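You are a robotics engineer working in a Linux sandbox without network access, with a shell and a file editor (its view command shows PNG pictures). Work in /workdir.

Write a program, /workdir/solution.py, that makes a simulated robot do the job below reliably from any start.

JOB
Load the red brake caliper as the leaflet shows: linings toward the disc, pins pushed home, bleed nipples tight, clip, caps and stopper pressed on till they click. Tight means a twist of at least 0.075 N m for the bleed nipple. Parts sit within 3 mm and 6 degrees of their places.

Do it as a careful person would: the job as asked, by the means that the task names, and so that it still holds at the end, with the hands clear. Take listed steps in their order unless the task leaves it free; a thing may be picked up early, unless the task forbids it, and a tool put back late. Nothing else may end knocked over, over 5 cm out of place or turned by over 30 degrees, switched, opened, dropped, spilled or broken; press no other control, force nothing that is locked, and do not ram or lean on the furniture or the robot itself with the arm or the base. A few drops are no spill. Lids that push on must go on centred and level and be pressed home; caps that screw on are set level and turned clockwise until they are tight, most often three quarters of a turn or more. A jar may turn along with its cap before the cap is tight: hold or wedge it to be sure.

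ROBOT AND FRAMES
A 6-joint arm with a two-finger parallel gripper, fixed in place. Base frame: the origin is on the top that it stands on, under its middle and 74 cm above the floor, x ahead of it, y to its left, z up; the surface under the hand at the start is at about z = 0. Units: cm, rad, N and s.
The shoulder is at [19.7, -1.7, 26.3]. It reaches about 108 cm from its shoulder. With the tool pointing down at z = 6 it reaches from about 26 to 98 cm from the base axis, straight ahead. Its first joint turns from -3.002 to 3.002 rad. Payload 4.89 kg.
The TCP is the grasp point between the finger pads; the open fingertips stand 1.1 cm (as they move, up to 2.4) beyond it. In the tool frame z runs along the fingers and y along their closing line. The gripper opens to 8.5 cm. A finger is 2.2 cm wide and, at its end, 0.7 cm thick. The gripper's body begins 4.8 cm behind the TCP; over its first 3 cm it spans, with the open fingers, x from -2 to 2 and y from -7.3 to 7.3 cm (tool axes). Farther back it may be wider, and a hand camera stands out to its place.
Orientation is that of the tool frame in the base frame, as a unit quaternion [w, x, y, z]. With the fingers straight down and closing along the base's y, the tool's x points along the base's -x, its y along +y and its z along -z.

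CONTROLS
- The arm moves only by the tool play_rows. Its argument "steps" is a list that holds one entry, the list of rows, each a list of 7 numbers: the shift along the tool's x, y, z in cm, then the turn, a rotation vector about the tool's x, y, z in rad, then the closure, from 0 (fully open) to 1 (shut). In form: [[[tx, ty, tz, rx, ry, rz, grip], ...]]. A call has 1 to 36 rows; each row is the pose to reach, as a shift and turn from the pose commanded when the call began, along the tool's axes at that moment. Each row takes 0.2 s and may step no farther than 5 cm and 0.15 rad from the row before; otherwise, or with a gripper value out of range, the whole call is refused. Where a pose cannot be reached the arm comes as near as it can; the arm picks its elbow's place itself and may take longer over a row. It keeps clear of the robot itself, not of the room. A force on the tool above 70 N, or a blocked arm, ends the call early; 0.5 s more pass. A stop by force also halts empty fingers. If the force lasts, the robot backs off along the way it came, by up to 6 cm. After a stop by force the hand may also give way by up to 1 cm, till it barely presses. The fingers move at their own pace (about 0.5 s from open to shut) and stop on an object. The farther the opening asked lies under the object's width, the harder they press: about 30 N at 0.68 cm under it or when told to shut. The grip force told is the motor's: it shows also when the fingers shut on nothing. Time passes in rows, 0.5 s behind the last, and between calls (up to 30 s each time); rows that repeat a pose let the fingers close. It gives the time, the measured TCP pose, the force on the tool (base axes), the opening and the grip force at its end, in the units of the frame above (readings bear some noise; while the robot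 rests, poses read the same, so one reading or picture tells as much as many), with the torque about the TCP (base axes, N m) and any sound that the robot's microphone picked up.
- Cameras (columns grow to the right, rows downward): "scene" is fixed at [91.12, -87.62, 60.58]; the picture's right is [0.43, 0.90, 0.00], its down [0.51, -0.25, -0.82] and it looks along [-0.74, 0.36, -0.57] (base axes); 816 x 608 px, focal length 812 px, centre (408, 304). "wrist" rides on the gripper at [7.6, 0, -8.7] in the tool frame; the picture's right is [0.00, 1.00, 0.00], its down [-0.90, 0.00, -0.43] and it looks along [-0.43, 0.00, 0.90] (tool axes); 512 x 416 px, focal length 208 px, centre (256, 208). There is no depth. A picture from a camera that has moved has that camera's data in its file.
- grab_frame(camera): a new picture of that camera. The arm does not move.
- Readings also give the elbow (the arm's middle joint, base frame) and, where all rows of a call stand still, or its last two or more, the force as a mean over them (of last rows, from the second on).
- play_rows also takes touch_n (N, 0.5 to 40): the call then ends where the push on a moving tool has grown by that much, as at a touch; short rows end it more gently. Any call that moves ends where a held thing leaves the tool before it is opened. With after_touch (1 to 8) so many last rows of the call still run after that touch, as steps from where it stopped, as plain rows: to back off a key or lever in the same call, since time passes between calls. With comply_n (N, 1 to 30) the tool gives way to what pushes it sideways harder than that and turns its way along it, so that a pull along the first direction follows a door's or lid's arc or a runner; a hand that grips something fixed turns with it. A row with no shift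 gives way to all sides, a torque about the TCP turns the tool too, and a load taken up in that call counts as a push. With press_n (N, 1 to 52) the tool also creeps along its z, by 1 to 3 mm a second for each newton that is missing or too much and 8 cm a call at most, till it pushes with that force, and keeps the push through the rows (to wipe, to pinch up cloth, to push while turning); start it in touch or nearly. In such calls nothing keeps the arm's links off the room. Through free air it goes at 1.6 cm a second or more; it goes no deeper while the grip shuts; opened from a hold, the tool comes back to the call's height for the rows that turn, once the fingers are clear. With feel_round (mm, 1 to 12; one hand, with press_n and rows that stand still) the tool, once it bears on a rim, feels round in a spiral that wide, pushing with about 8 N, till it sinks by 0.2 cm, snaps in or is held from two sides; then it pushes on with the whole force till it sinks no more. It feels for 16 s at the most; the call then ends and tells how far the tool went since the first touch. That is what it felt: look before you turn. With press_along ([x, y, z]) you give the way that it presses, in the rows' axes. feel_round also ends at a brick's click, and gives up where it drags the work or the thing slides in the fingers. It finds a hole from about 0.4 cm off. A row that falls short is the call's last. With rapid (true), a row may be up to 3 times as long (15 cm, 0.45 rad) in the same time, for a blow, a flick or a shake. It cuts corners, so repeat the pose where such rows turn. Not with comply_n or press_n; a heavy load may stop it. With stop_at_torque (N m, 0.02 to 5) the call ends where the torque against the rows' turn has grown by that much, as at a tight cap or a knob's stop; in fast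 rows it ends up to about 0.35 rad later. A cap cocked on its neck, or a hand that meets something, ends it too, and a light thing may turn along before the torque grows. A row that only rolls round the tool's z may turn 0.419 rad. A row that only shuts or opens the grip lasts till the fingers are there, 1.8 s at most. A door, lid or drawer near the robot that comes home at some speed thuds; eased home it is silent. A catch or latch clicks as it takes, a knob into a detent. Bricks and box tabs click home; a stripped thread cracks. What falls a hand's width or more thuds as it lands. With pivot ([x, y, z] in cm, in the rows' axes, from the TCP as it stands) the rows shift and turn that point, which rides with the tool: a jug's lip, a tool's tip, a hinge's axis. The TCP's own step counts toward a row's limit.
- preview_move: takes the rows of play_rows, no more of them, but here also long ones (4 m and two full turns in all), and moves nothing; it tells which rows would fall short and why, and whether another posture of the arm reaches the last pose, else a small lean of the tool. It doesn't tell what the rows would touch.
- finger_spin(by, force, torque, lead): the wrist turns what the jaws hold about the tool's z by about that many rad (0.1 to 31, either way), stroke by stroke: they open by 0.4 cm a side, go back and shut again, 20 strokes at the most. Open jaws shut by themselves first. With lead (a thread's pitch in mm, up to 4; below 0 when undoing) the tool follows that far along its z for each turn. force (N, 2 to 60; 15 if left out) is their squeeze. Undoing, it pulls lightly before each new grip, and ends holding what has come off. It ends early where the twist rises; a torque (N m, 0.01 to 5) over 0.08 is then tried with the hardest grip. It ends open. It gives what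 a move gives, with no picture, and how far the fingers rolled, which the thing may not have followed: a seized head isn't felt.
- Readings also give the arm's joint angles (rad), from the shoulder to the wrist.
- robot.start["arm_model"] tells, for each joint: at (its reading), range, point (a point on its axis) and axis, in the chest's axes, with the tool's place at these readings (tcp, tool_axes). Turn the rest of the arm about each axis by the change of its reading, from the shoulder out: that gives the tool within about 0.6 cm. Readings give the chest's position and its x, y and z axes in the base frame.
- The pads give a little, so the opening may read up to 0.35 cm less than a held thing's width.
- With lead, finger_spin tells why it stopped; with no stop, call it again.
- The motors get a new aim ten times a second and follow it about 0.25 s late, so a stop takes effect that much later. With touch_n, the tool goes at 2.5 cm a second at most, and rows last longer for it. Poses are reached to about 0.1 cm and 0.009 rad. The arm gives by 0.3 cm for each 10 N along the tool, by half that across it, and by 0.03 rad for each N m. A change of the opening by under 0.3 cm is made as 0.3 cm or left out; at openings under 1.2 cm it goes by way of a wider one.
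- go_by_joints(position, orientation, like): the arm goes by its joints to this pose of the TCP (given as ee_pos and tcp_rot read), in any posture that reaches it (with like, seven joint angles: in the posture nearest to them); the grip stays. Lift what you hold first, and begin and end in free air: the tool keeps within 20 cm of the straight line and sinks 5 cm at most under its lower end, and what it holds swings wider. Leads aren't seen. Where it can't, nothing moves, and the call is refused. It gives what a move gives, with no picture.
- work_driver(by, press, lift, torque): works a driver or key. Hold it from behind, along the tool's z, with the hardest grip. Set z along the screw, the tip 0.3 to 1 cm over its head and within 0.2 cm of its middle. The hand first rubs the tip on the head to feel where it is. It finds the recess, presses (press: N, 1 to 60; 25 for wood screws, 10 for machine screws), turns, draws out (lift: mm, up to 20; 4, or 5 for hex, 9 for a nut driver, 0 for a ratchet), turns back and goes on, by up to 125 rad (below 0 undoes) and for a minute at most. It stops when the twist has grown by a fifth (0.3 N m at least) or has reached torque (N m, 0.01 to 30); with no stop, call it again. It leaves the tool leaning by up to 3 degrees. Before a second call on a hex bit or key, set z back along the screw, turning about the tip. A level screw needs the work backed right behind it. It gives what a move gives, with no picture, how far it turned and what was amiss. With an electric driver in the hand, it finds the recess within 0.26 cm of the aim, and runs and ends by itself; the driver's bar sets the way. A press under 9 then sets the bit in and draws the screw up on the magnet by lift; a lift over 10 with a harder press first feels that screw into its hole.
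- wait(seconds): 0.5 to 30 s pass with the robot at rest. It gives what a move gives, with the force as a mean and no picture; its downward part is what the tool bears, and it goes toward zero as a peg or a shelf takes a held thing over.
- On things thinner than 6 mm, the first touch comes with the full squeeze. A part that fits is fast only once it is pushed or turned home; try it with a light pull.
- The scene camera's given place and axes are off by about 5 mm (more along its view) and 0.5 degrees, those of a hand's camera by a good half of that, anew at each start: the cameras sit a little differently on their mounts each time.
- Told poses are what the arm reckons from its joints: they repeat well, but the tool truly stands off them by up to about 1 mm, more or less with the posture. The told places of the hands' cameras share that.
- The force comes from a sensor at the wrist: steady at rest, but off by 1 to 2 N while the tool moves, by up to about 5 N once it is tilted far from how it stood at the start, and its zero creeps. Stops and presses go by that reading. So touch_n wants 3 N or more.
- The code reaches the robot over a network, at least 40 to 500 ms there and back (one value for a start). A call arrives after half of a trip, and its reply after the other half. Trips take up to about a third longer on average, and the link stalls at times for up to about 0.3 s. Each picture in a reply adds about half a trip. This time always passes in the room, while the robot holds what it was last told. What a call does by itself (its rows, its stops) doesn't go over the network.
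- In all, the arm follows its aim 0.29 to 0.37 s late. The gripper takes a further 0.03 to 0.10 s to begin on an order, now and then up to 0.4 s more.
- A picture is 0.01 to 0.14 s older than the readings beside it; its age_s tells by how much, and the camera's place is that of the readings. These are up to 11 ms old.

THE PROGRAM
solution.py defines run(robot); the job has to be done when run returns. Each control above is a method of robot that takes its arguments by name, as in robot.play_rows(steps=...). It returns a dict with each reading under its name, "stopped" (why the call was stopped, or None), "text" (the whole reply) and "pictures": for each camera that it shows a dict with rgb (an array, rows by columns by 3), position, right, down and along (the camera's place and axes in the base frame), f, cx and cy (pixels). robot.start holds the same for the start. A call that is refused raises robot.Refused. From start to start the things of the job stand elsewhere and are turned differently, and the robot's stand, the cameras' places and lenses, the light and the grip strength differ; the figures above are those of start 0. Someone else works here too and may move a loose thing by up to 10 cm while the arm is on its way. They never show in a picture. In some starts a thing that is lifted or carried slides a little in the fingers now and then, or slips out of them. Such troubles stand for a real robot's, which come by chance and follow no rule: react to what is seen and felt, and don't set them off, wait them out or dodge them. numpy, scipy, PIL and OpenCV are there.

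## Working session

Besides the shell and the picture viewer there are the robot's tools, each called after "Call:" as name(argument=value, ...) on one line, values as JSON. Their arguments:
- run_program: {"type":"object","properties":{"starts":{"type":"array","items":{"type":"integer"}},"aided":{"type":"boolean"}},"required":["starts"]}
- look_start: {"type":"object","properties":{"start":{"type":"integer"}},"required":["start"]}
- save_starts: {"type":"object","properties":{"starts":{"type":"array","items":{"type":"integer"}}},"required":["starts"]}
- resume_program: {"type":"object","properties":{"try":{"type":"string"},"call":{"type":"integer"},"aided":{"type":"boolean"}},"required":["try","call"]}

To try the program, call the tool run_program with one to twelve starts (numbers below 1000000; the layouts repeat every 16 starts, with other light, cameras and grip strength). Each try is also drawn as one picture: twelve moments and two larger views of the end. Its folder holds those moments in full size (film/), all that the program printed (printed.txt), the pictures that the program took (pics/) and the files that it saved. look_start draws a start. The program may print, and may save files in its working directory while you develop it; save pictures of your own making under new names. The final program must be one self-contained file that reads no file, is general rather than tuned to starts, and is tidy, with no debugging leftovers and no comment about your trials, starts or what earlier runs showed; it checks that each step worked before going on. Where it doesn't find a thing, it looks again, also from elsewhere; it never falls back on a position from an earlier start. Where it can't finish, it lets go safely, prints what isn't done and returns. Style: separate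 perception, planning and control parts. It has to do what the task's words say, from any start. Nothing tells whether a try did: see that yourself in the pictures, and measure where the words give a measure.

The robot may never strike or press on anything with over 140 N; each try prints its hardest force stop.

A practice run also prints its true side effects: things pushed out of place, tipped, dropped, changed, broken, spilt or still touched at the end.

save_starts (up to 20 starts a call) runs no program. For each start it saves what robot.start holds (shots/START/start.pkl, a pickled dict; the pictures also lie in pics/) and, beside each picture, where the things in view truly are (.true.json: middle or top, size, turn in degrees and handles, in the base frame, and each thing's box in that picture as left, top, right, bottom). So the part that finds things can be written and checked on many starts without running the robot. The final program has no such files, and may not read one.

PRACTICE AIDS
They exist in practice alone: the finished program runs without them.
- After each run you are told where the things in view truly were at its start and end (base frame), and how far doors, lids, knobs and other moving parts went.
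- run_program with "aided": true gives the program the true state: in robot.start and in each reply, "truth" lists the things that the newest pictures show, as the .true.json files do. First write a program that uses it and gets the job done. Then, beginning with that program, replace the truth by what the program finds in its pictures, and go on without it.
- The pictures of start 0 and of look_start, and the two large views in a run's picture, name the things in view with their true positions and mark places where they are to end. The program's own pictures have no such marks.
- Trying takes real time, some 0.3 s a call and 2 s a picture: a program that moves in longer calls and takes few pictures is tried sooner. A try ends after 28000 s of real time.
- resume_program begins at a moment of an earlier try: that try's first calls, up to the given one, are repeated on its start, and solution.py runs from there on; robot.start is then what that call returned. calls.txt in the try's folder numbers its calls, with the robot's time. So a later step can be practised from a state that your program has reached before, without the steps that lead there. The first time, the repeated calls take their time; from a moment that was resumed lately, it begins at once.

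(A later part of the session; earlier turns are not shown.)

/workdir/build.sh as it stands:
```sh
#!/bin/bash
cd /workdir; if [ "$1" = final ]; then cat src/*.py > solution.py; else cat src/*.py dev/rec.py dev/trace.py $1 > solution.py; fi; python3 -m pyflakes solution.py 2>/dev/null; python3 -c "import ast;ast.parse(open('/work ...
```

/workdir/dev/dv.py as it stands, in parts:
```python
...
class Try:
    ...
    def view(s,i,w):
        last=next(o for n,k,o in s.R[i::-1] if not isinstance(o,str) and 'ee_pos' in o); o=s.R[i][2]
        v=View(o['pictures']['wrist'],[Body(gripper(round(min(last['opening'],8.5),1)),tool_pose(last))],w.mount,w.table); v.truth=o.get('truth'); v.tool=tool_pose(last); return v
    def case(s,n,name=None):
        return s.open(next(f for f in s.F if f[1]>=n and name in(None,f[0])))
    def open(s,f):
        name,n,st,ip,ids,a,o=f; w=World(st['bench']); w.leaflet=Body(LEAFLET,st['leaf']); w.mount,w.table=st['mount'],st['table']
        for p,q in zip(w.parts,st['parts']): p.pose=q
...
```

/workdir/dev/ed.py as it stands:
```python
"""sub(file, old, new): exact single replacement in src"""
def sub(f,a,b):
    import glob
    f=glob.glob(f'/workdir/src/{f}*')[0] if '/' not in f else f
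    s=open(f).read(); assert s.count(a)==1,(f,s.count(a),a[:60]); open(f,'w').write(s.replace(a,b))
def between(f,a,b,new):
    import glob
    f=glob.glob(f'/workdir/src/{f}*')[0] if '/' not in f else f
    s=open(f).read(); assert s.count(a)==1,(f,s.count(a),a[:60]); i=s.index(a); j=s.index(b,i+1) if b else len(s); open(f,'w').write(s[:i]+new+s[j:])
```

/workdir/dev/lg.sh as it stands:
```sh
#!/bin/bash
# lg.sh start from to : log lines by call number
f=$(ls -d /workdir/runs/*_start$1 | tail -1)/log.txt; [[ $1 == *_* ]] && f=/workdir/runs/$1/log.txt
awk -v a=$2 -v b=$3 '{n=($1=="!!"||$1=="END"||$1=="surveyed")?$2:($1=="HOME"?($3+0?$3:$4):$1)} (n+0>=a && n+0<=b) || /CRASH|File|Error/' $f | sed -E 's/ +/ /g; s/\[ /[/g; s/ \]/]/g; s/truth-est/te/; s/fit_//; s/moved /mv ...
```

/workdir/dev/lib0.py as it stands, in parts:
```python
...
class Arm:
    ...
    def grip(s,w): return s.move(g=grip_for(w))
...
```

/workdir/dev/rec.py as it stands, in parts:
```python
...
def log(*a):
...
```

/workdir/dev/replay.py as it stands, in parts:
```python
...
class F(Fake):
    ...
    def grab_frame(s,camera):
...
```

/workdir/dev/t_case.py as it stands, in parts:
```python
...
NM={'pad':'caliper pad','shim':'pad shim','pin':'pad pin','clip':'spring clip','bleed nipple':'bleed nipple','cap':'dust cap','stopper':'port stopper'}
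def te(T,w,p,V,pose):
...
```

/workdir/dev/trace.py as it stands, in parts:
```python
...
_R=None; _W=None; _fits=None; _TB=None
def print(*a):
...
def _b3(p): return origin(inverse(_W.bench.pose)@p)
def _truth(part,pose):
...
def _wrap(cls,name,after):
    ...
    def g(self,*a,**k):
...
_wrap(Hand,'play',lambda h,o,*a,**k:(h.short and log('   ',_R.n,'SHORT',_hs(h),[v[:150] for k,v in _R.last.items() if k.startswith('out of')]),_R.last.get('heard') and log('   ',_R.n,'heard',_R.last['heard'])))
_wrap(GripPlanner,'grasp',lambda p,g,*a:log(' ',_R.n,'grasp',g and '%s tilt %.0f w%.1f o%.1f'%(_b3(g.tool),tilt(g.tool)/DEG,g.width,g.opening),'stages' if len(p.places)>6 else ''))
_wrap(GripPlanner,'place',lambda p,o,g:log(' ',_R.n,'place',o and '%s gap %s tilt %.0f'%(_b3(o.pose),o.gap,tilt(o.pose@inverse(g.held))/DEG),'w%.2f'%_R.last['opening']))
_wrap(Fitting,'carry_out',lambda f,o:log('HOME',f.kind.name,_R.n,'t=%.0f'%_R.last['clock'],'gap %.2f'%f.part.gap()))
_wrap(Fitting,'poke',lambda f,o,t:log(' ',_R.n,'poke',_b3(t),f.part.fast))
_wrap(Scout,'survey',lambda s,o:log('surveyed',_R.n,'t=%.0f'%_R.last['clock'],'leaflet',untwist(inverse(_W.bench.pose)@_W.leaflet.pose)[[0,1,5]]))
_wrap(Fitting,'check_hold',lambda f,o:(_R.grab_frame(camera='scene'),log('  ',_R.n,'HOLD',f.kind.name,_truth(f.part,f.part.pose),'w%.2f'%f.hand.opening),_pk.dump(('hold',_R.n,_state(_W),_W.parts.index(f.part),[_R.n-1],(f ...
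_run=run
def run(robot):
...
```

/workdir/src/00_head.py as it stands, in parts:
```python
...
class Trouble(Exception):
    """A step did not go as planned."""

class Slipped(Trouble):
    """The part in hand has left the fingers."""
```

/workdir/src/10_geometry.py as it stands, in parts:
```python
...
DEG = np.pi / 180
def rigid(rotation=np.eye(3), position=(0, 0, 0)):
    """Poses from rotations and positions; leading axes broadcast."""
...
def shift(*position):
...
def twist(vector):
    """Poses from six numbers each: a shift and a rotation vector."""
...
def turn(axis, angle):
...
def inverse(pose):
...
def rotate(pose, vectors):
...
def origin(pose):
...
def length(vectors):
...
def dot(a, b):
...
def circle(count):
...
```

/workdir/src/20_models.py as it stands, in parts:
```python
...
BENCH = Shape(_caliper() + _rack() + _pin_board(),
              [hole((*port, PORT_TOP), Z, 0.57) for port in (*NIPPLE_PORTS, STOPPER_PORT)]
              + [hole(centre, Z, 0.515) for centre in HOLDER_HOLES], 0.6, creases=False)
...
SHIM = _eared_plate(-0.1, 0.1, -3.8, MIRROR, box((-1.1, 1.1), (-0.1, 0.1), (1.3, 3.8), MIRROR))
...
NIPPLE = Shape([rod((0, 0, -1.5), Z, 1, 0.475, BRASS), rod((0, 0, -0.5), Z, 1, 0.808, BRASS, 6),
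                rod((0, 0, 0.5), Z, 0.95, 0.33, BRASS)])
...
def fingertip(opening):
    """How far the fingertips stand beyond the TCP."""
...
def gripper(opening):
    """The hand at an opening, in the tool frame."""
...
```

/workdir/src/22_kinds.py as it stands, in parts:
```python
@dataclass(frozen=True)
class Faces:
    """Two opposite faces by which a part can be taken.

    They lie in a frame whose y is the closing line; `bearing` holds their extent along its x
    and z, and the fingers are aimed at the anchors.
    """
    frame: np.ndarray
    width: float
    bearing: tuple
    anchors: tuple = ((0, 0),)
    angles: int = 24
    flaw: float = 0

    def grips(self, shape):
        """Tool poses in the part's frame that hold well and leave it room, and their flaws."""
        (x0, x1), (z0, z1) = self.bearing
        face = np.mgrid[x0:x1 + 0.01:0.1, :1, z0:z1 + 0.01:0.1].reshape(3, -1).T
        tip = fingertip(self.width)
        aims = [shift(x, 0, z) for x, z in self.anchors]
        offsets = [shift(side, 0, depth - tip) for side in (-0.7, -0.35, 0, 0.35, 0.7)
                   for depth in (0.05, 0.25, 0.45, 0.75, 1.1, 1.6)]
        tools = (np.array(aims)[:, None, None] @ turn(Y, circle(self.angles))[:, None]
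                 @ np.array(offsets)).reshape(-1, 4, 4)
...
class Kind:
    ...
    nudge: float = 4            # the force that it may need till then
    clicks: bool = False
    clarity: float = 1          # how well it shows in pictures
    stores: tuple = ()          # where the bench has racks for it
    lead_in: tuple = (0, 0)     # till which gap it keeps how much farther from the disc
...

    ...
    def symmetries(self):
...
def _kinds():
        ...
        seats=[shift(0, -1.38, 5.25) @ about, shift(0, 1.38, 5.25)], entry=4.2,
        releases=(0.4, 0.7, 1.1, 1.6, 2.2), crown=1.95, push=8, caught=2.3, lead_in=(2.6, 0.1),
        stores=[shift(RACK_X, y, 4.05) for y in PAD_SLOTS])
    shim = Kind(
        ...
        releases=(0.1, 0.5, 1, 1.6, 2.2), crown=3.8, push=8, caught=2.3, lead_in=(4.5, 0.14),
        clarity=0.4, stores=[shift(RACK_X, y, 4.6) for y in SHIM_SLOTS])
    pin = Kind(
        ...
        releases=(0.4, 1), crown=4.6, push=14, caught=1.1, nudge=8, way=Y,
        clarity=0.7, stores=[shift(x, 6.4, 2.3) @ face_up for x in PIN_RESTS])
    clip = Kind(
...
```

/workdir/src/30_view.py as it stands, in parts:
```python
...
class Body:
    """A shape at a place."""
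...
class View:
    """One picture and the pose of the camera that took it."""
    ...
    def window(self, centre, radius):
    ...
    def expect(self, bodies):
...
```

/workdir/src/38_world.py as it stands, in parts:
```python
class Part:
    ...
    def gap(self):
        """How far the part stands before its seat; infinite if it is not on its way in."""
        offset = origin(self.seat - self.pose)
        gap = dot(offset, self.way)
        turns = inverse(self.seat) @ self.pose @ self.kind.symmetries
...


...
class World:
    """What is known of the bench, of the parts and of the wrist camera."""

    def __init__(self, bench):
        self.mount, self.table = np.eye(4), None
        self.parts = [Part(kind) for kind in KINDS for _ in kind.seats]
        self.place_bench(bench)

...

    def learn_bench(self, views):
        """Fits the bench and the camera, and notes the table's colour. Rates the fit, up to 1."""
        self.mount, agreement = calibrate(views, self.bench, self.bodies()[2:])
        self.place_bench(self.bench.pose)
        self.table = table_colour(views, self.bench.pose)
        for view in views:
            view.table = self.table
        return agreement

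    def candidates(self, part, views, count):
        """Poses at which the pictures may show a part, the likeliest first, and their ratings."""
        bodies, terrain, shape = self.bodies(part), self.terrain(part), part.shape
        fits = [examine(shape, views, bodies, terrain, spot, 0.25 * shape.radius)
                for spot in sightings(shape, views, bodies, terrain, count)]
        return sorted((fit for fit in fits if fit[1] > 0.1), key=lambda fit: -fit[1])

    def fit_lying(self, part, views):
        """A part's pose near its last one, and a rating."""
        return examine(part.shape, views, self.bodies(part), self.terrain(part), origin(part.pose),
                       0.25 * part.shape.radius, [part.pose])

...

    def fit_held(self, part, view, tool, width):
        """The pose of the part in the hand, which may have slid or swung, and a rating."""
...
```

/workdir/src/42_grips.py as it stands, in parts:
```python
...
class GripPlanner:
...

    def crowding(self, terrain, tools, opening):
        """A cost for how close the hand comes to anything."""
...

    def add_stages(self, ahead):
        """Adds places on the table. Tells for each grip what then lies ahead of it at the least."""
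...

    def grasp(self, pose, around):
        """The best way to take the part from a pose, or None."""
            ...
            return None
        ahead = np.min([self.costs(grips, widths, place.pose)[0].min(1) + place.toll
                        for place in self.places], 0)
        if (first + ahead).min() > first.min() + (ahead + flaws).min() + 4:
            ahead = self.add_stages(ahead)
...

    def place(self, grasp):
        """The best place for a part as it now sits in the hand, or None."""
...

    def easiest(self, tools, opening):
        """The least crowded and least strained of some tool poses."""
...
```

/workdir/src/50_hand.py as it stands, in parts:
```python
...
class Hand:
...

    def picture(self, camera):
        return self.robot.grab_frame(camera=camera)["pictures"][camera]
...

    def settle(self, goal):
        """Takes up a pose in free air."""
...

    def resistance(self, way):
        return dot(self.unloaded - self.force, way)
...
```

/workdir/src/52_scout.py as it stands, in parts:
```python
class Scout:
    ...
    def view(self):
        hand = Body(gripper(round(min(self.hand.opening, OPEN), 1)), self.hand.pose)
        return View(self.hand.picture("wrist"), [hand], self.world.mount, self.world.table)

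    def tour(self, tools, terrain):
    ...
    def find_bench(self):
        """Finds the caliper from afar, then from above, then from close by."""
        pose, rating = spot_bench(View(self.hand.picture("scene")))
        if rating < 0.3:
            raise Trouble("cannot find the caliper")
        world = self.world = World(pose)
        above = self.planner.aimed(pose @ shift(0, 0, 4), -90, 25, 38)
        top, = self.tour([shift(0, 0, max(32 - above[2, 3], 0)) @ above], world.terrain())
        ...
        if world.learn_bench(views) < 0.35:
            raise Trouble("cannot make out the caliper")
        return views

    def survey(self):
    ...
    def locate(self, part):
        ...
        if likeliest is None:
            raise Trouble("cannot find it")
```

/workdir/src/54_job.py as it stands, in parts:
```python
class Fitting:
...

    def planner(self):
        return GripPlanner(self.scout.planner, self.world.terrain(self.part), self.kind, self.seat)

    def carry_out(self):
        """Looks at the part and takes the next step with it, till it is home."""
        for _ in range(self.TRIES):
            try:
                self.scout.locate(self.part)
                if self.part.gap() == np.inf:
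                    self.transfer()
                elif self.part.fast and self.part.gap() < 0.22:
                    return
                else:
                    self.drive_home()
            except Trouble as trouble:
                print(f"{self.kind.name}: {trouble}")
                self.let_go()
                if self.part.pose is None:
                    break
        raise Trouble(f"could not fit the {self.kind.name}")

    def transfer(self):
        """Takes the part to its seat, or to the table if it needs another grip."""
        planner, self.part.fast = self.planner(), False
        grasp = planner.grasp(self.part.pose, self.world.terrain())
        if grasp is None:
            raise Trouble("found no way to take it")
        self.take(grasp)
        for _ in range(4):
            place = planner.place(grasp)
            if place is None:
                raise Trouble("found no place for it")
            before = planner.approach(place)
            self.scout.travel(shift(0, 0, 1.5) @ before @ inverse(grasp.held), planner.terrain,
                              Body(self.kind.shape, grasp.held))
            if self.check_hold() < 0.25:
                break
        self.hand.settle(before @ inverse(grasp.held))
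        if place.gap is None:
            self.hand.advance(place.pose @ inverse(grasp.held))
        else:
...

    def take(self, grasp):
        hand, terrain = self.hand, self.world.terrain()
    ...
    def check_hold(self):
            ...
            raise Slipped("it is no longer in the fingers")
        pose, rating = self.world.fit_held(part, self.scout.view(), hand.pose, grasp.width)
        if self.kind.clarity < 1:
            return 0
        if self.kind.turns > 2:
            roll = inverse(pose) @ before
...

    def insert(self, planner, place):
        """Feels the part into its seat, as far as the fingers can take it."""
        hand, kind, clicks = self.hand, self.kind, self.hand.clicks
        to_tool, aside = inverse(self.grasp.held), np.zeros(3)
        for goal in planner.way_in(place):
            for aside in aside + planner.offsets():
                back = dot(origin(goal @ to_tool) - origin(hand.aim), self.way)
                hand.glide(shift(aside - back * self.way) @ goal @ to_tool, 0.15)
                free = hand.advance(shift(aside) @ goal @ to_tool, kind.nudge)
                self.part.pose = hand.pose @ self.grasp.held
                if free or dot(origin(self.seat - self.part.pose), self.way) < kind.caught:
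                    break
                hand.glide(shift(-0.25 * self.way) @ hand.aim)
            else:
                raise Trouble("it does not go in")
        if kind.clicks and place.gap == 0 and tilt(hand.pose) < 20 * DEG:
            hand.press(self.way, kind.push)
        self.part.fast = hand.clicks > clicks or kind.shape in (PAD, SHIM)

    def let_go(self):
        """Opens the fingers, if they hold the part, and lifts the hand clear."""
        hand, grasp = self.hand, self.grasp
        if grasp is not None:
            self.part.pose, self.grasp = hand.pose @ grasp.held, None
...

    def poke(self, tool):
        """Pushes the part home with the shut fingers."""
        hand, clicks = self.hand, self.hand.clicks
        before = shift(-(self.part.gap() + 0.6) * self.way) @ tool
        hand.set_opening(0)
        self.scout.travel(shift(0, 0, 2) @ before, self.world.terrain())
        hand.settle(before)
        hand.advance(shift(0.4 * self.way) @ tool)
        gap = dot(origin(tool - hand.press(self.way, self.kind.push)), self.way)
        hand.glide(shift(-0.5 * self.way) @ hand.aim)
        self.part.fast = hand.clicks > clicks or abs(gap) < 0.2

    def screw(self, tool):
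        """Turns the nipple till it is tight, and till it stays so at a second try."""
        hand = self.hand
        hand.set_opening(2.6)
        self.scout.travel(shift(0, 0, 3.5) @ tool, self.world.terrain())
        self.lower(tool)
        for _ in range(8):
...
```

View /workdir/tmp/v.png

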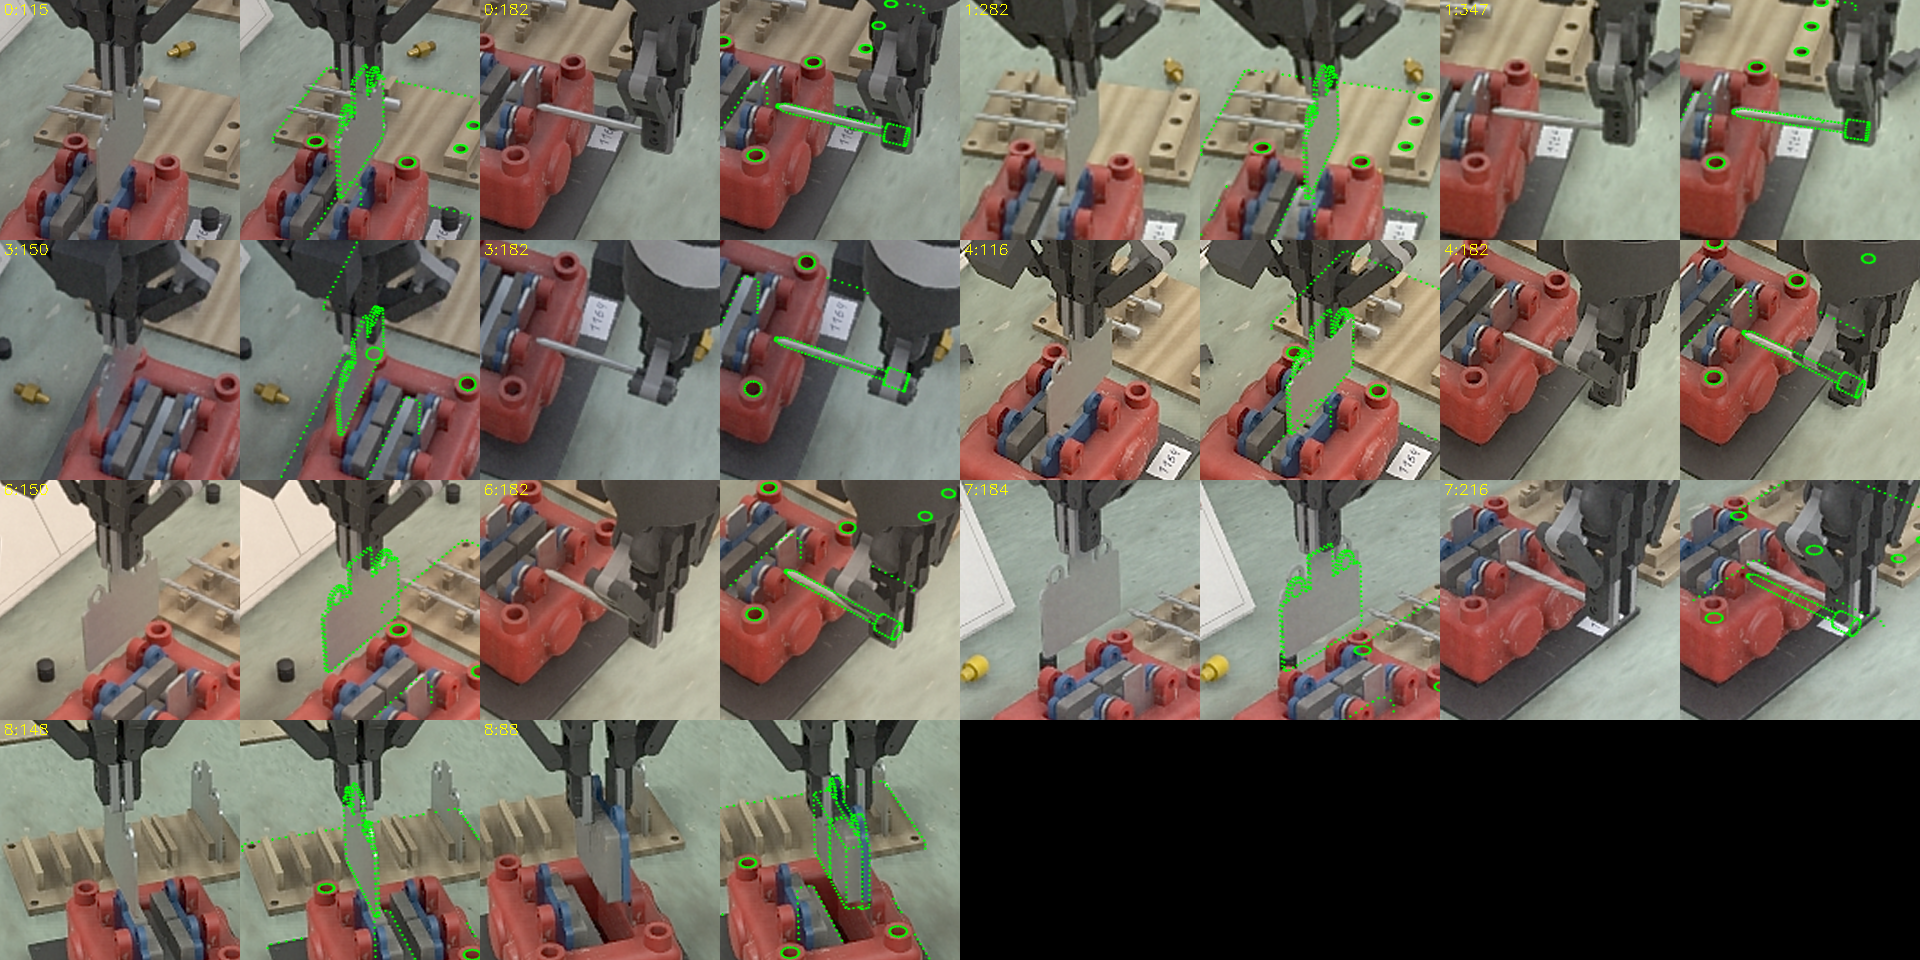

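```bash
cd /workdir/dev; python3 - <<'E'
from ed import *
sub('38','''        self.mount, self.table = np.eye(4), None
''','''        self.lenses = {"wrist": Lens(), "scene": Lens()}
''')
sub('38','of the parts and of the wrist camera','of the parts and of the cameras')
between('38','    def learn_bench','    def candidates','''    def learn_bench(self, views):
        """Fits the bench and the wrist camera to close views. Rates the fit, up to 1."""
        lens = self.lenses["wrist"]
        lens.mount, agreement = calibrate(views, self.bench, self.bodies()[2:])
        self.place_bench(self.bench.pose)
        lens.table = table_colour(views, self.bench.pose)
        return agreement

    def learn_scene(self, view, seen_at):
        """Fits the scene camera to the known bench, which its picture shows near a pose."""
        seen = Body(BENCH, rigid(self.bench.pose[:3, :3], origin(seen_at)))
        for reach in (6, 4, 3, 2, 2):
            view.lens.mount = inverse(view.told) @ self.bench.pose @ inverse(seen.pose) @ view.told
            seen.pose, before = self.bench.pose, seen.pose
            polish(seen, [([view.expect(self.bodies())], reach)], np.diag([0.5] * 3 + [0.006] * 3) ** 2)
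            seen.pose = before @ inverse(self.bench.pose) @ seen.pose
        view.lens.mount = inverse(view.told) @ self.bench.pose @ inverse(seen.pose) @ view.told
        view.lens.table = table_colour([view], self.bench.pose)

''')
E
grep -n "mount\|\.table\|\.camera =" ../src/*.py | cut -c1-150; grep -n "mount\|table" dv.py trace.py | cut -c1-120
```

```text
../src/30_view.py:15:    def __init__(self, picture, hand=(), mount=np.eye(4), table=None):
../src/30_view.py:18:        self.camera = self.told @ mount
../src/30_view.py:19:        self.rgb, self.hand, self.table = picture["rgb"], list(hand), table
../src/32_edges.py:74:    mount = inverse(views[0].told) @ views[0].camera
../src/32_edges.py:84:        pull = np.r_[0, 0, -bench.pose[2, 3], np.cross(bench.pose[:3, 2], Z), -untwist(mount)]
../src/32_edges.py:86:        bench.pose, mount = nudge(bench.pose, step[:6]), mount @ twist(step[6:])
../src/32_edges.py:88:            view.camera = view.told @ mount
../src/32_edges.py:89:    return mount, agreement
../src/34_parts.py:33:    red, green, blue = cv2.split(np.log(smooth / np.float32(view.table) + 0.08))
../src/38_world.py:67:        lens.mount, agreement = calibrate(views, self.bench, self.bodies()[2:])
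../src/38_world.py:69:        lens.table = table_colour(views, self.bench.pose)
../src/38_world.py:76:            view.lens.mount = inverse(view.told) @ self.bench.pose @ inverse(seen.pose) @ view.told
../src/38_world.py:80:        view.lens.mount = inverse(view.told) @ self.bench.pose @ inverse(seen.pose) @ view.told
../src/38_world.py:81:        view.lens.table = table_colour([view], self.bench.pose)
../src/40_plan.py:158:        self.sight = View(start["pictures"]["wrist"], mount=inverse(view.told) @ self.lens)
../src/52_scout.py:30:        return View(self.hand.picture("wrist"), [hand], self.world.mount, self.world.table)
dv.py:23:def load(run,mount=np.eye(4)):
dv.py:29:            v=View(o['pictures']['wrist'],[Body(gripper(round(min(last['opening'],8.5),1)),tool_pose(last))],mo
dv.py:46:    tb=table_colour([copy.copy(v).expect(fixed) for v in V if v.tag in('top','cal')],B)
dv.py:47:    for v in V: v.table=tb
dv.py:58:        v=View(o['pictures']['wrist'],[Body(gripper(round(min(last['opening'],8.5),1)),tool_pose(last))],w.moun
dv.py:62:        name,n,st,ip,ids,a,o=f; w=World(st['bench']); w.leaflet=Body(LEAFLET,st['leaf']); w.mount,w.table=st['m
trace.py:21:def _state(w): return dict(bench=w.bench.pose,leaf=w.leaflet.pose,mount=w.mount,table=w.table,parts=[p.pose 
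trace.py:36:    _W=w; log('bench',origin(w.bench.pose),'agree %.2f'%o,len(views),'mount',untwist(w.mount))
```

```bash
cd /workdir/dev; python3 - <<'E'
from ed import *
sub('38','''        self.lenses = {"wrist": Lens(), "scene": Lens()}
''','''        self.mount, self.table, self.overview = np.eye(4), None, None
''')
between('38','    def learn_bench','    def candidates','''    def learn_bench(self, views):
        """Fits the bench and the wrist camera, and notes the table's colour. Rates the fit."""
        self.mount, agreement = calibrate(views, self.bench, self.bodies()[2:])
        self.place_bench(self.bench.pose)
        self.table = table_colour(views, self.bench.pose)
        for view in views:
            view.table = self.table
        return agreement

    def learn_scene(self, view, seen_at):
        """Fits the scene camera to the known bench, which its picture shows near a pose."""
        view.camera = shift(origin(self.bench.pose - seen_at)) @ view.camera
        for reach in (6, 4, 3, 2, 2):
            seen = Body(BENCH, self.bench.pose)
            polish(seen, [([view.expect(self.bodies())], reach)],
                   np.diag([0.5] * 3 + [0.004] * 3) ** 2)
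            view.camera = self.bench.pose @ inverse(seen.pose) @ view.camera
        view.table, self.overview = table_colour([view], self.bench.pose), view

''')
between('38','    def fit_held',None,'''    def fit_held(self, part, views, tool, width):
        """The pose of the part in the hand, which may have slid or swung, and a rating."""
        pads = tool @ shift(0, 0, fingertip(width) - 0.5)
        windows = [view.window(origin(pads @ shift(0, 0, 0.5)), 2 * part.shape.radius + 1.5)
                   for view in views]
        windows = [window.expect(self.bodies(part)) for window in windows if window]
        (x, y, z), still = pads[:3, :3].T, np.zeros(3)
        spread = looseness(part.pose, 0.015, (still, 0.06 * x, still), (still, 0.06 * z, still),
                           (origin(pads), still, 0.02 * y))
        poses = part.pose @ turn(Z, np.array([0, 30] if part.shape is NIPPLE else [0]) * DEG)
        steady = best_fit(part.shape, windows, poses, spread)
        slides = np.mgrid[-0.9:1:0.15, :1, -0.9:1:0.15, :1, -0.36:0.37:0.03, :1].reshape(6, -1).T
        poses = (pads @ twist(slides) @ inverse(pads))[:, None] @ poses
        slid = best_fit(part.shape, windows, poses.reshape(-1, 4, 4), spread)
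        return slid if slid[1] > steady[1] + 0.06 else steady


''')
E
cat > t_hold.py <<'E'
from t_case import *
ims=[]; E={}
for s in (0,1,3,4,6,7,8):
    T=Try(f'019_start{s}'); ov=None
    for f in T.F:
        if f[0]!='hold': continue
        n=f[1]; w,p,V,(tool,width),o=T.open(f)
        if ov is None:
            ov=View(T.R[0][2]['pictures']['scene']); w0=World(w.bench.pose); w0.leaflet=w.leaflet; w0.learn_scene(ov,spot_bench(ov)[0])
        sv=View(T.R[n][2]['pictures']['scene'],V[0].hand,inverse(ov.told)@ov.camera,ov.table)
        if p.kind.name=='pad': p.pose=next(T.open(g)[1].pose for g in T.F if g[0]=='fit_held' and g[1]==n-1)
        line='%d:%d %s '%(s,n,p.kind.name); tr=min((t for t in V[0].truth if t['name']==NM[p.kind.name]),key=lambda t:length(np.array(t['centre'])-origin(p.pose)))
        tl=lambda q:abs(np.degrees(np.arccos(q[2,2]))-tr.get('tilt',0))
        line+='%s %.0f'%(te(T,w,p,V,p.pose),tl(p.pose)); e=[length(te(T,w,p,V,p.pose))]
        for vs in ([sv],[V[0],sv]):
            q,r=w.fit_held(p,vs,tool,width); line+=' | %s %.0f r%.2f'%(te(T,w,p,V,q),tl(q),r); e+=[length(te(T,w,p,V,q))]
        E.setdefault(p.kind.name,[]).append(e)
        if max(e)>.25 or p.kind.name=='pin': print(line)
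for k,e in E.items(): print(k,np.mean(e,0),np.max(e,0))
E
python3 t_hold.py | sed -E 's/ +/ /g'
```

```text
0:115 shim [ 0.06 0.03 -0.62] 1 | [ 0.06 0.03 -0.62] 1 r0.14 | [ 0.07 0.04 -0.61] 1 r0.18
0:148 shim [-0. 0.01 -0.41] 1 | [ 0.02 0.01 -0.4 ] 1 r0.34 | [ 0.02 0.01 -0.4 ] 1 r0.35
0:179 pin [ 0.04 0.01 -0.09] 1 | [ 0.04 0.01 -0.07] 1 r0.19 | [ 0.04 0.01 -0.07] 1 r0.24
0:182 pin [-0.02 0. -0.12] 1 | [-0.02 0. -0.09] 1 r0.36 | [-0.02 0.01 -0.08] 1 r0.38
1:344 pin [ 0.12 -0.03 0.01] 0 | [ 0.11 0.88 -0.31] 1 r0.19 | [ 0.12 -0.02 -0.02] 1 r0.15
1:347 pin [ 0.09 0.02 -0.03] 0 | [ 0.09 0.01 -0.08] 0 r0.29 | [ 0.08 0.02 -0.07] 0 r0.35
3:52 pad [ 0.01 -0.12 -0.04] 1 | [-0.24 -0.12 0.41] 1 r0.50 | [ 0.01 -0.09 -0.05] 1 r0.41
3:179 pin [ 0.03 -0.04 -0.16] 2 | [ 0.02 0.42 -0.29] 0 r0.57 | [ 0.03 -0.03 -0.16] 2 r0.39
3:182 pin [ 0.11 -0.05 -0.21] 2 | [ 0.11 -0.04 -0.19] 2 r0.41 | [ 0.1 -0.05 -0.18] 2 r0.41
4:116 shim [-0.04 0.05 -0.44] 2 | [ 0.01 0.05 -0.44] 1 r0.30 | [ 0.01 0.04 -0.44] 1 r0.31
4:179 pin [ 0.11 0.03 -0.03] 1 | [ 0.11 0.18 -0.16] 1 r0.25 | [ 0.11 0.03 -0.04] 1 r0.26
4:182 pin [ 0.08 0.03 -0.17] 3 | [ 0.08 0.03 -0.13] 3 r0.29 | [ 0.07 0. -0.14] 2 r0.36
6:179 pin [-0.05 0.04 -0.01] 1 | [-0.05 0.04 -0.02] 1 r0.36 | [-0.04 0.04 -0.05] 1 r0.33
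6:182 pin [ 0.03 0.02 -0.01] 1 | [ 0.03 0.02 -0.03] 1 r0.40 | [ 0.04 0.02 -0.04] 1 r0.43
7:184 shim [ 0.19 -0.06 -0.17] 1 | [ 0.14 -0.06 -0.15] 0 r0.27 | [ 0.14 -0.05 -0.14] 0 r0.29
7:213 pin [ 0.1 -0. -0.07] 0 | [ 0.11 -0. -0.05] 0 r0.05 | [ 0.11 -0.02 -0.06] 0 r0.18
7:216 pin [ 0.05 -0.09 -0.11] 0 | [ 0.05 -0.09 -0.15] 0 r0.41 | [ 0.05 -0.09 -0.14] 0 r0.42
8:85 pad [-0.02 -0.05 -0.56] 1 | [ 0.26 -0.05 0.04] 1 r0.47 | [ 0.12 -0.05 -0.01] 1 r0.43
8:88 pad [0.15 0.01 0.38] 4 | [0.33 0.01 0.1 ] 1 r0.47 | [ 0.22 0.03 -0.05] 2 r0.45
8:144 shim [ 0.01 0.03 -0.02] 1 | [ 0. 0.03 -0.02] 1 r-0.02 | [-0.34 0.04 -0.17] 1 r0.10
8:148 shim [ 0.19 -0.08 -0.1 ] 0 | [ 0.2 -0.08 -0.09] 0 r0.31 | [ 0.29 -0.07 0.04] 4 r0.37
8:180 shim [-0.02 -0.02 -0.15] 1 | [-0.01 -0.01 -0.16] 1 r0.28 | [-0. -0.02 -0.32] 4 r0.40
pad [0.12 0.109 0.081] [0.563 0.49 0.228]
shim [0.143 0.145 0.162] [0.624 0.624 0.615]
pin [0.128 0.234 0.124] [0.242 0.939 0.212]
```

```bash
cd /workdir; dev/lg.sh 3 182 270 | cut -c1-90; dev/lg.sh 4 182 240 | cut -c1-90; dev/lg.sh 6 182 275 | cut -c1-110
```

```text
 182 HOLD pin te [0.11 -0.05 -0.21] t88 w1.17
 187 blocked 7.29 before [-2.41 -12.36 9.62] F[-3.6 -1. -0.3] w1.17
 192 blocked 7.32 before [-2.27 -12.39 9.61] F[0.1 -0.7 -0.8] w1.17
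 205 lying pin [0.55 -0.1 6.5] z [-1. -0. -0.02] r=-0.05 mv3.29 96deg te [-2.94 -0.8 1.1] 
 205 in_place pin [-2.41 -0.86 7.72] z [0.01 -1. 0.] r=0.06 mv0.08 0deg te [0.02 -0.04 -0.
 214 candidates pin
 231 candidates pin
 259 candidates pin [-0.7 2. 10.3] 0.22
 265 lying pin [-1.35 6.38 5.16] z [-0.23 0.17 -0.96] r=-0.11 mv6.78 172deg te [-1.04 -7.2
 265 in_place pin [-2.44 -2.49 7.75] z [0.01 -1. 0.01] r=0.04 mv5.49 104deg te [0.05 1.59 
CRASH Traceback (most recent call last):
 File "solution.py", line 2029, in run
 File "solution.py", line 1950, in run
 File "solution.py", line 1988, in g
 File "solution.py", line 1802, in carry_out
 File "solution.py", line 1915, in drive_home
 File "solution.py", line 1992, in g
 File "solution.py", line 2022, in <lambda>
AttributeError: 'Fitting' object has no attribute 'fast'
 182 HOLD pin te [0.08 0.03 -0.07] t87 w1.15
 187 blocked 7.41 before [-2.4 -12.44 9.65] F[-0.9 0.1 -0.1] w1.15
 192 blocked 7.44 before [-2.27 -12.47 9.68] F[-1. -0.1 -0.2] w1.15
 197 blocked 7.41 before [-2.33 -12.44 9.78] F[-1.3 0.2 -0.3] w1.15
 202 blocked 7.39 before [-2.45 -12.42 9.76] F[-1.1 0.3 -0.5] w1.15
 207 blocked 7.42 before [-2.51 -12.45 9.71] F[-1.1 0.3 -0.8] w1.15
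 212 blocked 7.41 before [-2.48 -12.44 9.59] F[-1.2 0.1 0.3] w1.15
 217 blocked 7.42 before [-2.34 -12.45 9.55] F[-1.1 0.3 -0.8] w1.15
 222 blocked 7.44 before [-2.2 -12.47 9.61] F[-1.7 0.2 -0.9] w1.15
 235 lying pin [-1.47 0.49 10.04] z [-0.53 -0.13 -0.83] r=-0.06 mv2.87 113deg te [-0.92 -1
 235 in_place pin [-2.41 -0.84 7.71] z [0.01 -1. 0.] r=0.08 mv0.05 0deg te [0.02 -0.06 -0.
CRASH Traceback (most recent call last):
 File "solution.py", line 2029, in run
 File "solution.py", line 1950, in run
 File "solution.py", line 1988, in g
 File "solution.py", line 1802, in carry_out
 File "solution.py", line 1915, in drive_home
 File "solution.py", line 1992, in g
 File "solution.py", line 2022, in <lambda>
AttributeError: 'Fitting' object has no attribute 'fast'
 182 HOLD pin te [-0.04 0.09 -0.01] t89 w1.17
 195 lying pin [-1.57 5.06 8.04] z [-0.9 0.16 -0.4] r=-0.01 mv5.91 99deg te [-0.85 -5.8 -0.44] t90
 195 in_place pin [-2.4 -0.79 7.67] z [0. -1. 0.] r=0.07 mv0.03 1deg te [-0.02 0.04 -0.07] t90
 203 candidates pin
 219 candidates pin [-1.6 -1.1 11.3] 0.30
 225 lying pin [1.31 -4.78 7.78] z [-0.96 0.05 0.28] r=-0.04 mv5.82 58deg te [-3.73 4.04 -0.18] t90
 225 in_place pin [-2.44 -0.74 7.69] z [0. -1. -0.] r=0.01 mv3.71 52deg te [0.02 -0.01 -0.09] t90
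 253 candidates pin [0.3 0.9 11.4] 0.39 [-0.1 8.3 0.6] 0.21 [-3.8 -6.4 1.6] 0.15
 259 lying pin [-2.06 2.32 9.04] z [-1. 0.05 0.05] r=-0.0 mv3.59 101deg te [-0.36 -3.06 -1.44] t90
 259 in_place pin [-2.45 -2.48 7.72] z [-0. -1. 0.03] r=-0.05 mv5.65 120deg te [0.03 1.73 -0.12] t90
 265 lying pin [0.76 8.4 1.19] z [0.99 -0.01 -0.13] r=0.26 mv1.07 10deg te [-3.19 -9.14 6.41] t90
 265 in_place pin [-2.4 -0.3 7.7] z [-0. -1. 0.] r=None mv11.33 99deg te [-0.02 -0.44 -0.1] t90
 265 grasp [4.65 9. 3.03] tilt 17 w1.2 o1.9 
 268 in_place pin [0.76 8.45 1.17] z [0.99 0.01 -0.13] r=-0.05 mv0.06 1deg te [-3.18 -9.19 6.43] t90
!! 268 pin: it has been moved
CRASH Traceback (most recent call last):
 File "solution.py", line 2029, in run
 File "solution.py", line 1950, in run
 File "solution.py", line 1988, in g
 File "solution.py", line 1802, in carry_out
 File "solution.py", line 1915, in drive_home
 File "solution.py", line 1992, in g
 File "solution.py", line 2022, in <lambda>
AttributeError: 'Fitting' object has no attribute 'fast'
```

```bash
cd /workdir/dev; python3 - <<'E'
from ed import *
sub('22','''    clicks: bool = False
''','''    clicks: bool = False
    captive: bool = False       # whether it cannot fall out again once it is caught
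''')
sub('22','lead_in=(2.6, 0.1),\n        stores','lead_in=(2.6, 0.1),\n        captive=True, stores')
sub('22','clarity=0.4, stores','captive=True, clarity=0.4, stores')
sub('22','clarity=0.7, stores','captive=True, clarity=0.7, stores')
sub('38','''        offset = origin(self.seat - self.pose)
''','''        if self.pose is None:
            return np.inf
        offset = origin(self.seat - self.pose)
''')
between('42','@dataclass\nclass Place','    def crowding','''@dataclass
class Place:
    """Where to let go of a part, and how to get it there."""
    pose: np.ndarray
    toll: float                 # the cost of what is left to do from there
    way: np.ndarray
    run_up: float               # from how far before it the part is moved by feel
    caught: float               # how far before it the part may come to a stop
    gap: float | None = None    # None where the part is only laid down for a better grip


class GripPlanner:
    """Chooses how to take a part so that it can be put in, by way of the table if need be."""
    NARROWNESS = np.array([np.inf, 6, 3, 1.2, 0.3, 0, 0])

    def __init__(self, planner, world, part):
        self.planner, self.terrain, self.others = planner, world.terrain(part), world.bodies(part)
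        self.kind, self.seat, self.way = kind, seat, way = part.kind, part.seat, part.way
        self.stages = []
        self.seats = [Place(shift(-gap * way) @ seat, 3 * (gap - kind.releases[0]), way,
                            kind.entry + 0.5 - gap, kind.caught - gap, gap) for gap in kind.releases]

''')
between('42','    def add_stages','    def grasp','''    def resting_places(self):
        """Where the part can be laid down: on the table, or in one of its racks that is free."""
        kind, spot = self.kind, self.free_spot()
        places = [Place(shift(spot + (fall - rotate(rest, kind.shape.corners)[:, 2].min()) * Z)
                        @ turn(Z, heading) @ rest, 3 * fall, -Z, 1.2, 1.1)
                  for rest in kind.rests for fall in (0, 0.5)
                  for heading in circle(1 if kind.turns > 2 and rest[2, 2] > 0.9 else 8)]
        for store in (self.terrain.bench @ store for store in kind.stores):
            if all(length(origin(store - other.pose)) > 3 for other in self.others):
                places.append(Place(store, 0, -Z, 2.6, 0.9))
        return places

    def add_stages(self, ahead):
        """Adds resting places. Tells for each grip what then lies ahead of it at the least."""
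        (grips, widths, flaws), places = self.kind.grips, self.resting_places()
        falls = np.array([place.toll for place in places])
        holds, takes = (np.array([self.costs(grips, widths, shift(0, 0, -sunk) @ place.pose)[0].min(1)
                                  for place, sunk in zip(places, sinks)])
                        for sinks in (0 * falls, falls / 3))
        for _ in range(3):
            tolls = 4 + falls + (takes + flaws + ahead).min(1)
            ahead = np.minimum(ahead, (holds + tolls[:, None]).min(0))
        self.stages = [replace(place, toll=toll) for place, toll in zip(places, tolls)]
        return ahead

    def direct_costs(self):
        """For each grip, the cost of putting the part straight into its seat."""
        grips, widths, _ = self.kind.grips
        return np.min([self.costs(grips, widths, place.pose)[0].min(1) + place.toll
                       for place in self.seats], 0)

''')
sub('42','''        ahead = np.min([self.costs(grips, widths, place.pose)[0].min(1) + place.toll
                        for place in self.places], 0)
''','''        ahead = self.direct_costs()
''')
between('42','    def place(self','    def easiest','''    def place(self, grasp, places):
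        """The best of some places for a part as it now sits in the hand, or None."""
        costs = np.array([self.costs(inverse(grasp.held)[None], np.array([grasp.width]),
                                     place.pose)[0][0] + place.toll for place in places])
        best, turned = np.unravel_index(costs.argmin(), costs.shape)
        if costs.min() == np.inf:
            return None
        return replace(places[best], pose=places[best].pose @ self.kind.symmetries[turned])

    def rest(self, grasp):
        """The best place to lay the part down as it now sits in the hand, or None."""
        if not self.stages:
            self.add_stages(self.direct_costs())
        return self.place(grasp, self.stages)

    def way_in(self, place):
        """The poses through which the part goes to a place, from where it can meet nothing."""
        gap, aside = self.kind.lead_in
        if place.gap is None or not aside:
            return [shift(-place.run_up * place.way) @ place.pose, place.pose]
        across = self.terrain.bench[:3, 1]
        aside *= across * np.sign(origin(self.seat - self.terrain.bench) @ across)
        return [shift(aside - back * place.way) @ place.pose
                for back in (place.run_up, gap - place.gap)] + [place.pose]

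    def offsets(self, way):
        """Sideways shifts to try where the part meets a rim, the smallest first."""
        across = np.array([np.cross(self.terrain.bench[:3, 0], way), self.terrain.bench[:3, 0]])
        return np.concatenate([radius * rotate(turn(Z, circle(count)), X)[:, :2] @ across
                               for radius, count in ((0, 1), (0.13, 6), (0.26, 10), (0.39, 12))])

''')
sub('52','''        hand = Body(gripper(round(min(self.hand.opening, OPEN), 1)), self.hand.pose)
        return View(self.hand.picture("wrist"), [hand], self.world.mount, self.world.table)
''','''        hand, world = self.hand.body(), self.world
        return View(self.hand.picture("wrist"), [hand], world.mount, world.table)

    def side_view(self):
        hand, first = self.hand.body(), self.world.overview
        return View(self.hand.picture("scene"), [hand], inverse(first.told) @ first.camera,
                    first.table)
''')
sub('50','''    def picture(self''','''    def body(self):
        return Body(gripper(round(min(self.opening, OPEN), 1)), self.pose)

    def picture(self''')
sub('52','''        pose, rating = spot_bench(View(self.hand.picture("scene")))
        if rating < 0.3:
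            raise Trouble("cannot find the caliper")
        world = self.world = World(pose)
''','''        overview = View(self.hand.picture("scene"))
        pose, rating = spot_bench(overview)
        if rating < 0.3:
            raise Trouble("cannot find the caliper")
        world, seen_at = World(pose), pose
        self.world = world
''')
sub('52','''            raise Trouble("cannot make out the caliper")
''','''            raise Trouble("cannot make out the caliper")
        world.learn_scene(overview, seen_at)
''')
between('54','    def planner','    def take','''    def planner(self):
        return GripPlanner(self.scout.planner, self.world, self.part)

    def carry_out(self):
        """Takes one step after the other with the part, till it is home.

        A part that is captive in the caliper is checked by touch, any other by sight as well.
        """
        part = self.part
        for _ in range(self.TRIES):
            try:
                if not (self.kind.captive and part.gap() < np.inf):
                    self.scout.locate(part)
                if part.gap() == np.inf:
                    self.transfer()
                elif part.fast and part.gap() < 0.3:
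                    return
                else:
                    self.drive_home()
            except Lost:
                break
            except Trouble as trouble:
                print(f"{self.kind.name}: {trouble}")
                self.let_go()
        raise Trouble(f"could not fit the {self.kind.name}")

    def transfer(self):
        """Takes the part to its seat, or lays it down if it needs another grip."""
        planner, self.part.fast = self.planner(), False
        grasp = planner.grasp(self.part.pose, self.world.terrain())
        if grasp is None:
            raise Trouble("found no way to take it")
        self.take(grasp)
        if not self.deliver(planner, lambda: planner.place(grasp, planner.seats + planner.stages)):
            self.scout.planner.shunned.append(grasp.tool)
            if not self.deliver(planner, lambda: planner.rest(grasp)):
                raise Trouble("found no place for it")
        self.let_go()

    def deliver(self, planner, choose):
        """Carries the part to the place chosen for its present hold. Tells whether it is there."""
        for _ in range(4):
            place = choose()
            if place is None:
                return False
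            before = planner.way_in(place)[0] @ inverse(self.grasp.held)
            self.scout.travel(shift(0, 0, 1.5) @ before, planner.terrain,
                              Body(self.kind.shape, self.grasp.held))
            if self.check_hold() < 0.25:
                break
        return self.insert(planner, place)

''')
between('54','        pose, rating = self.world.fit_held','        if self.kind.turns > 2','''        if part.shape is SHIM:      # it stands edge-on to the wrist camera
            return 0
        views = [self.scout.view()] + [self.scout.side_view() for _ in range(self.kind.captive)]
        pose, _ = self.world.fit_held(part, views, hand.pose, grasp.width)
''')
between('54','    def insert','    def let_go','''    def insert(self, planner, place):
        """Feels the part into a place, as far as the fingers can take it. Tells whether it went."""
        hand, kind, way, clicks = self.hand, self.kind, place.way, self.hand.clicks
        before, *goals = planner.way_in(place) @ inverse(self.grasp.held)
        if not hand.advance(before, 5, 0.4):
            return False
        aside = np.zeros(3)
        for goal in goals:
            for aside in aside + planner.offsets(way):
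                hand.glide(shift(aside - dot(origin(goal - hand.aim), way) * way) @ goal, 0.15)
                free = hand.advance(shift(aside) @ goal, kind.nudge)
                if free or dot(origin(goals[-1] - hand.pose), way) < place.caught:
                    break
                hand.glide(shift(-0.25 * way) @ hand.aim)
            else:
                hand.advance(shift(aside) @ before, 12, 0.4)
                return False
        if kind.clicks and place.gap == 0 and tilt(hand.pose) < 20 * DEG:
            hand.press(way, kind.push)
        self.part.fast = hand.clicks > clicks
        return True

''')
between('54','    def poke','    def screw','''    def poke(self, tool):
        """Pushes the part home with the shut fingers, and feels how far in it is."""
        hand, part, clicks = self.hand, self.part, self.hand.clicks
        before = shift(-(part.gap() + 0.8) * self.way) @ tool
        hand.set_opening(0)
        self.scout.travel(shift(0, 0, 2) @ before, self.world.terrain())
        if not hand.advance(before, 5, 0.4) and self.way[2] > -0.5:
            part.pose = shift(-1.5 * self.way) @ part.pose
            raise Trouble("the fingers met something")
        if hand.advance(shift(0.6 * self.way) @ tool) and hand.clicks == clicks:
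            part.pose = None
            raise Trouble("it is not in its seat")
        gap = dot(origin(tool - hand.press(self.way, self.kind.push)), self.way)
        hand.glide(shift(-0.5 * self.way) @ hand.aim)
        part.pose = shift(-max(gap, 0) * self.way) @ self.seat
        part.fast = hand.clicks > clicks or gap < 0.15

''')
sub('00','class Slipped','''class Lost(Trouble):
    """A part cannot be found."""


class Slipped''')
sub('52','raise Trouble("cannot find it")','raise Lost("cannot find it")')
between('50','    def settle','    def resistance','')
T='/workdir/dev/trace.py'
sub(T,"'stages' if len(p.places)>6 else ''","'stages' if p.stages else ''")
sub(T,"lambda p,o,g:log(' ',_R.n,'place'","lambda p,o,g,*a:log(' ',_R.n,'place'")
between(T,"_wrap(Fitting,'check_hold'","_run=run","""_wrap(Fitting,'check_hold',lambda f,o:f.kind.shape is SHIM and _TB is not None and (_R.grab_frame(camera='scene'),log('  ',_R.n,'HOLD',_truth(f.part,f.part.pose))))
_wrap(Scout,'side_view',_viewed)
""")
sub(T,"table=w.table,","table=w.table,scene=w.overview and (inverse(w.overview.told)@w.overview.camera,w.overview.table),")
sub(T,"_b3(t),f.part.fast))","_b3(t),f.part.fast,'gap %.2f'%f.part.gap()))")
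between('/workdir/dev/dv.py',"        v=View(o['pictures']['wrist'],[Body(gripper(round(min(last['opening'],8.5),1)),tool_pose(last))],w.mount","    def case","""        cam,=o['pictures']; v=View(o['pictures'][cam],[Body(gripper(round(min(last['opening'],8.5),1)),tool_pose(last))],*((w.mount,w.table) if cam=='wrist' else w.scene)); v.truth=o.get('truth'); v.tool=tool_pose(last); return v
""")
sub('/workdir/dev/dv.py',"w.mount,w.table=st['mount'],st['table']","w.mount,w.table,w.scene=st['mount'],st['table'],st.get('scene')")
E
cd ..; ./build.sh; cat dev/t_plan.py; cat dev/replay.py
```

```text
from dv import *
res=pickle.load(open('/workdir/tmp/loc.pkl','rb')); LF=pickle.load(open('/workdir/tmp/leaf.pkl','rb')); C=pickle.load(open('/workdir/tmp/cal.pkl','rb'))
for run in [r for r in DATA if len(sys.argv)<2 or r[-2:] in sys.argv]:
    st=pickle.load(open(f'/workdir/runs/{run}/rec.pkl','rb'))[2]; B=C[run][1]; pl=Planner(st)
    parts=[Body(k.shape,B@s) for k in KINDS for s in k.stores]
    for (r,t),(pose,*_) in res.items():
        if r==run:
            if t.startswith('dust') and pose[2,2]<-.5 and run[-2:]!='33': pose=pose@turn(X,np.pi)
            parts.append(Body(SH[t.split('|')[0]],pose))
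    o=[]; t0=time.time()
    for k in KINDS:
        for p,seat in zip([p for p in parts if p.shape is k.shape],k.seats):
            others=[Body(BENCH,B),Body(LEAFLET,LF[run])]+[q for q in parts if q is not p]; s=k.name[-3:]
            for it in range(5):
                gp=GripPlanner(pl,Terrain(B,others),k,B@seat); G=gp.grasp(p.pose,Terrain(B,others+[p]))
                if G is None: s+=' NONE'; break
                P=gp.place(G); p.pose=P.pose
                s+=' [%.0f>%.0f w%.1f %s]'%(tilt(G.tool)/DEG,tilt(P.pose@inverse(G.held))/DEG,G.width,'z%.1f'%transform(P.pose,k.shape.corners)[:,2].min() if P.gap is None else 'r%.1f'%P.gap)
                if P.gap is not None: break
                p.pose=shift(0,0,-transform(P.pose,k.shape.corners)[:,2].min())@P.pose
            gp.poke(); p.pose=B@seat; o.append(s)
    print(run[-2:],'%.0fs'%(time.time()-t0),*(o if len(sys.argv)>1 else o[6:]))
"""dry run: kinematic robot that answers with the nearest recorded picture (smoke test for crashes)"""
import sys,os,pickle,numpy as np
sys.path.insert(0,'/workdir/dev'); from fake import Fake
f=open(f'/workdir/runs/{sys.argv[1]}/rec.pkl','rb'); R=[]
while True:
    try: R.append(pickle.load(f))
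    except EOFError: break
P=[o['pictures']['wrist'] for n,k,o in R if n=='grab_frame' and 'wrist' in o['pictures']]
from scipy.spatial.transform import Rotation
class F(Fake):
    def __init__(s): s.start=R[0][2]; s.p=np.array(s.start['ee_pos']); s.R=Rotation.from_quat(np.roll(s.start['tcp_rot'],-1)); s.t=0; s.w=None
    def play_rows(s,steps,**k):
        o=Fake.play_rows(s,steps,**k); G=g['_G'] if '_G' in g else None
        if o['opening']<.01 and G: o['opening']=G.width
        return o
    def finger_spin(s,**k): return dict(s.play_rows([[[0,0,0,0,0,0,.7]]]),stopped='rose to the torque')
    def grab_frame(s,camera):
        if camera=='scene': return {'pictures':s.start['pictures']}
        c=s.p+s.R.apply([7.6,0,-8.7]); r=s.R.apply([0,1,0])
        return {'pictures':{camera:min(P,key=lambda p:np.linalg.norm(p['position']-c)+10*np.linalg.norm(p['right']-r))}}
os.makedirs('/workdir/tmp/f',exist_ok=True); os.chdir('/workdir/tmp/f'); open('log.txt','w')
g={}; exec(compile(open('/workdir/solution.py').read(),'solution.py','exec'),g)
g['_wrap'](g['GripPlanner'],'grasp',lambda p,o,*a:g.__setitem__('_G',o))
if len(sys.argv)>2:
    W=g['World']; ps=lambda w,part,*a:(part.pose,.5)
    W.fit_held=ps; W.fit_lying=ps; W.fit_seated=lambda w,part,v,seat:(seat,.6); W.fit_in_place=ps
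g['run'](F())
```

```bash
cd /workdir/dev; sed -i 's/W.fit_seated=lambda w,part,v,seat:(seat,.6)/W.fit_seated=lambda w,part,v:(part.seat,.6)/' replay.py; python3 - <<'E'
from ed import *
sub('/workdir/dev/replay.py',"g['run'](F())","""    def adv(h,goal,limit=4,stride=.15):
        h.glide(goal,stride); return not(h.asked==0 and limit==4 and h.opening<.05)
    g['Hand'].advance=adv
    def press(h,way,f): h.clicks+=1; return g['shift'](-.6*way)@h.pose
    g['Hand'].press=press
    _p=g['Fitting'].poke
    def poke(f,t): g['_G']=None; return _p(f,t)
    g['Fitting'].poke=poke
g['run'](F())""")
E
time python3 replay.py 011_start33 x; grep "HOME\|!!\|END" ../tmp/f/log.txt | cut -c1-100; grep -A20 CRASH ../tmp/f/log.txt
```

```text
HOME pad 63 t=85 gap 0.00
HOME pad 96 t=136 gap 0.00
HOME shim 126 t=186 gap 0.00
HOME shim 157 t=239 gap 0.00
HOME pin 188 t=290 gap 0.00
HOME pin 219 t=339 gap 0.00
HOME clip 248 t=372 gap 0.00
HOME bleed nipple 291 t=431 gap 0.00
HOME bleed nipple 332 t=482 gap 0.00
HOME cap 362 t=522 gap 0.00
HOME cap 426 t=609 gap 0.00
HOME stopper 489 t=695 gap 0.00
END 490 t=697 cpu 123
real	1m32.280s
user	1m53.692s
sys	0m9.044s
```

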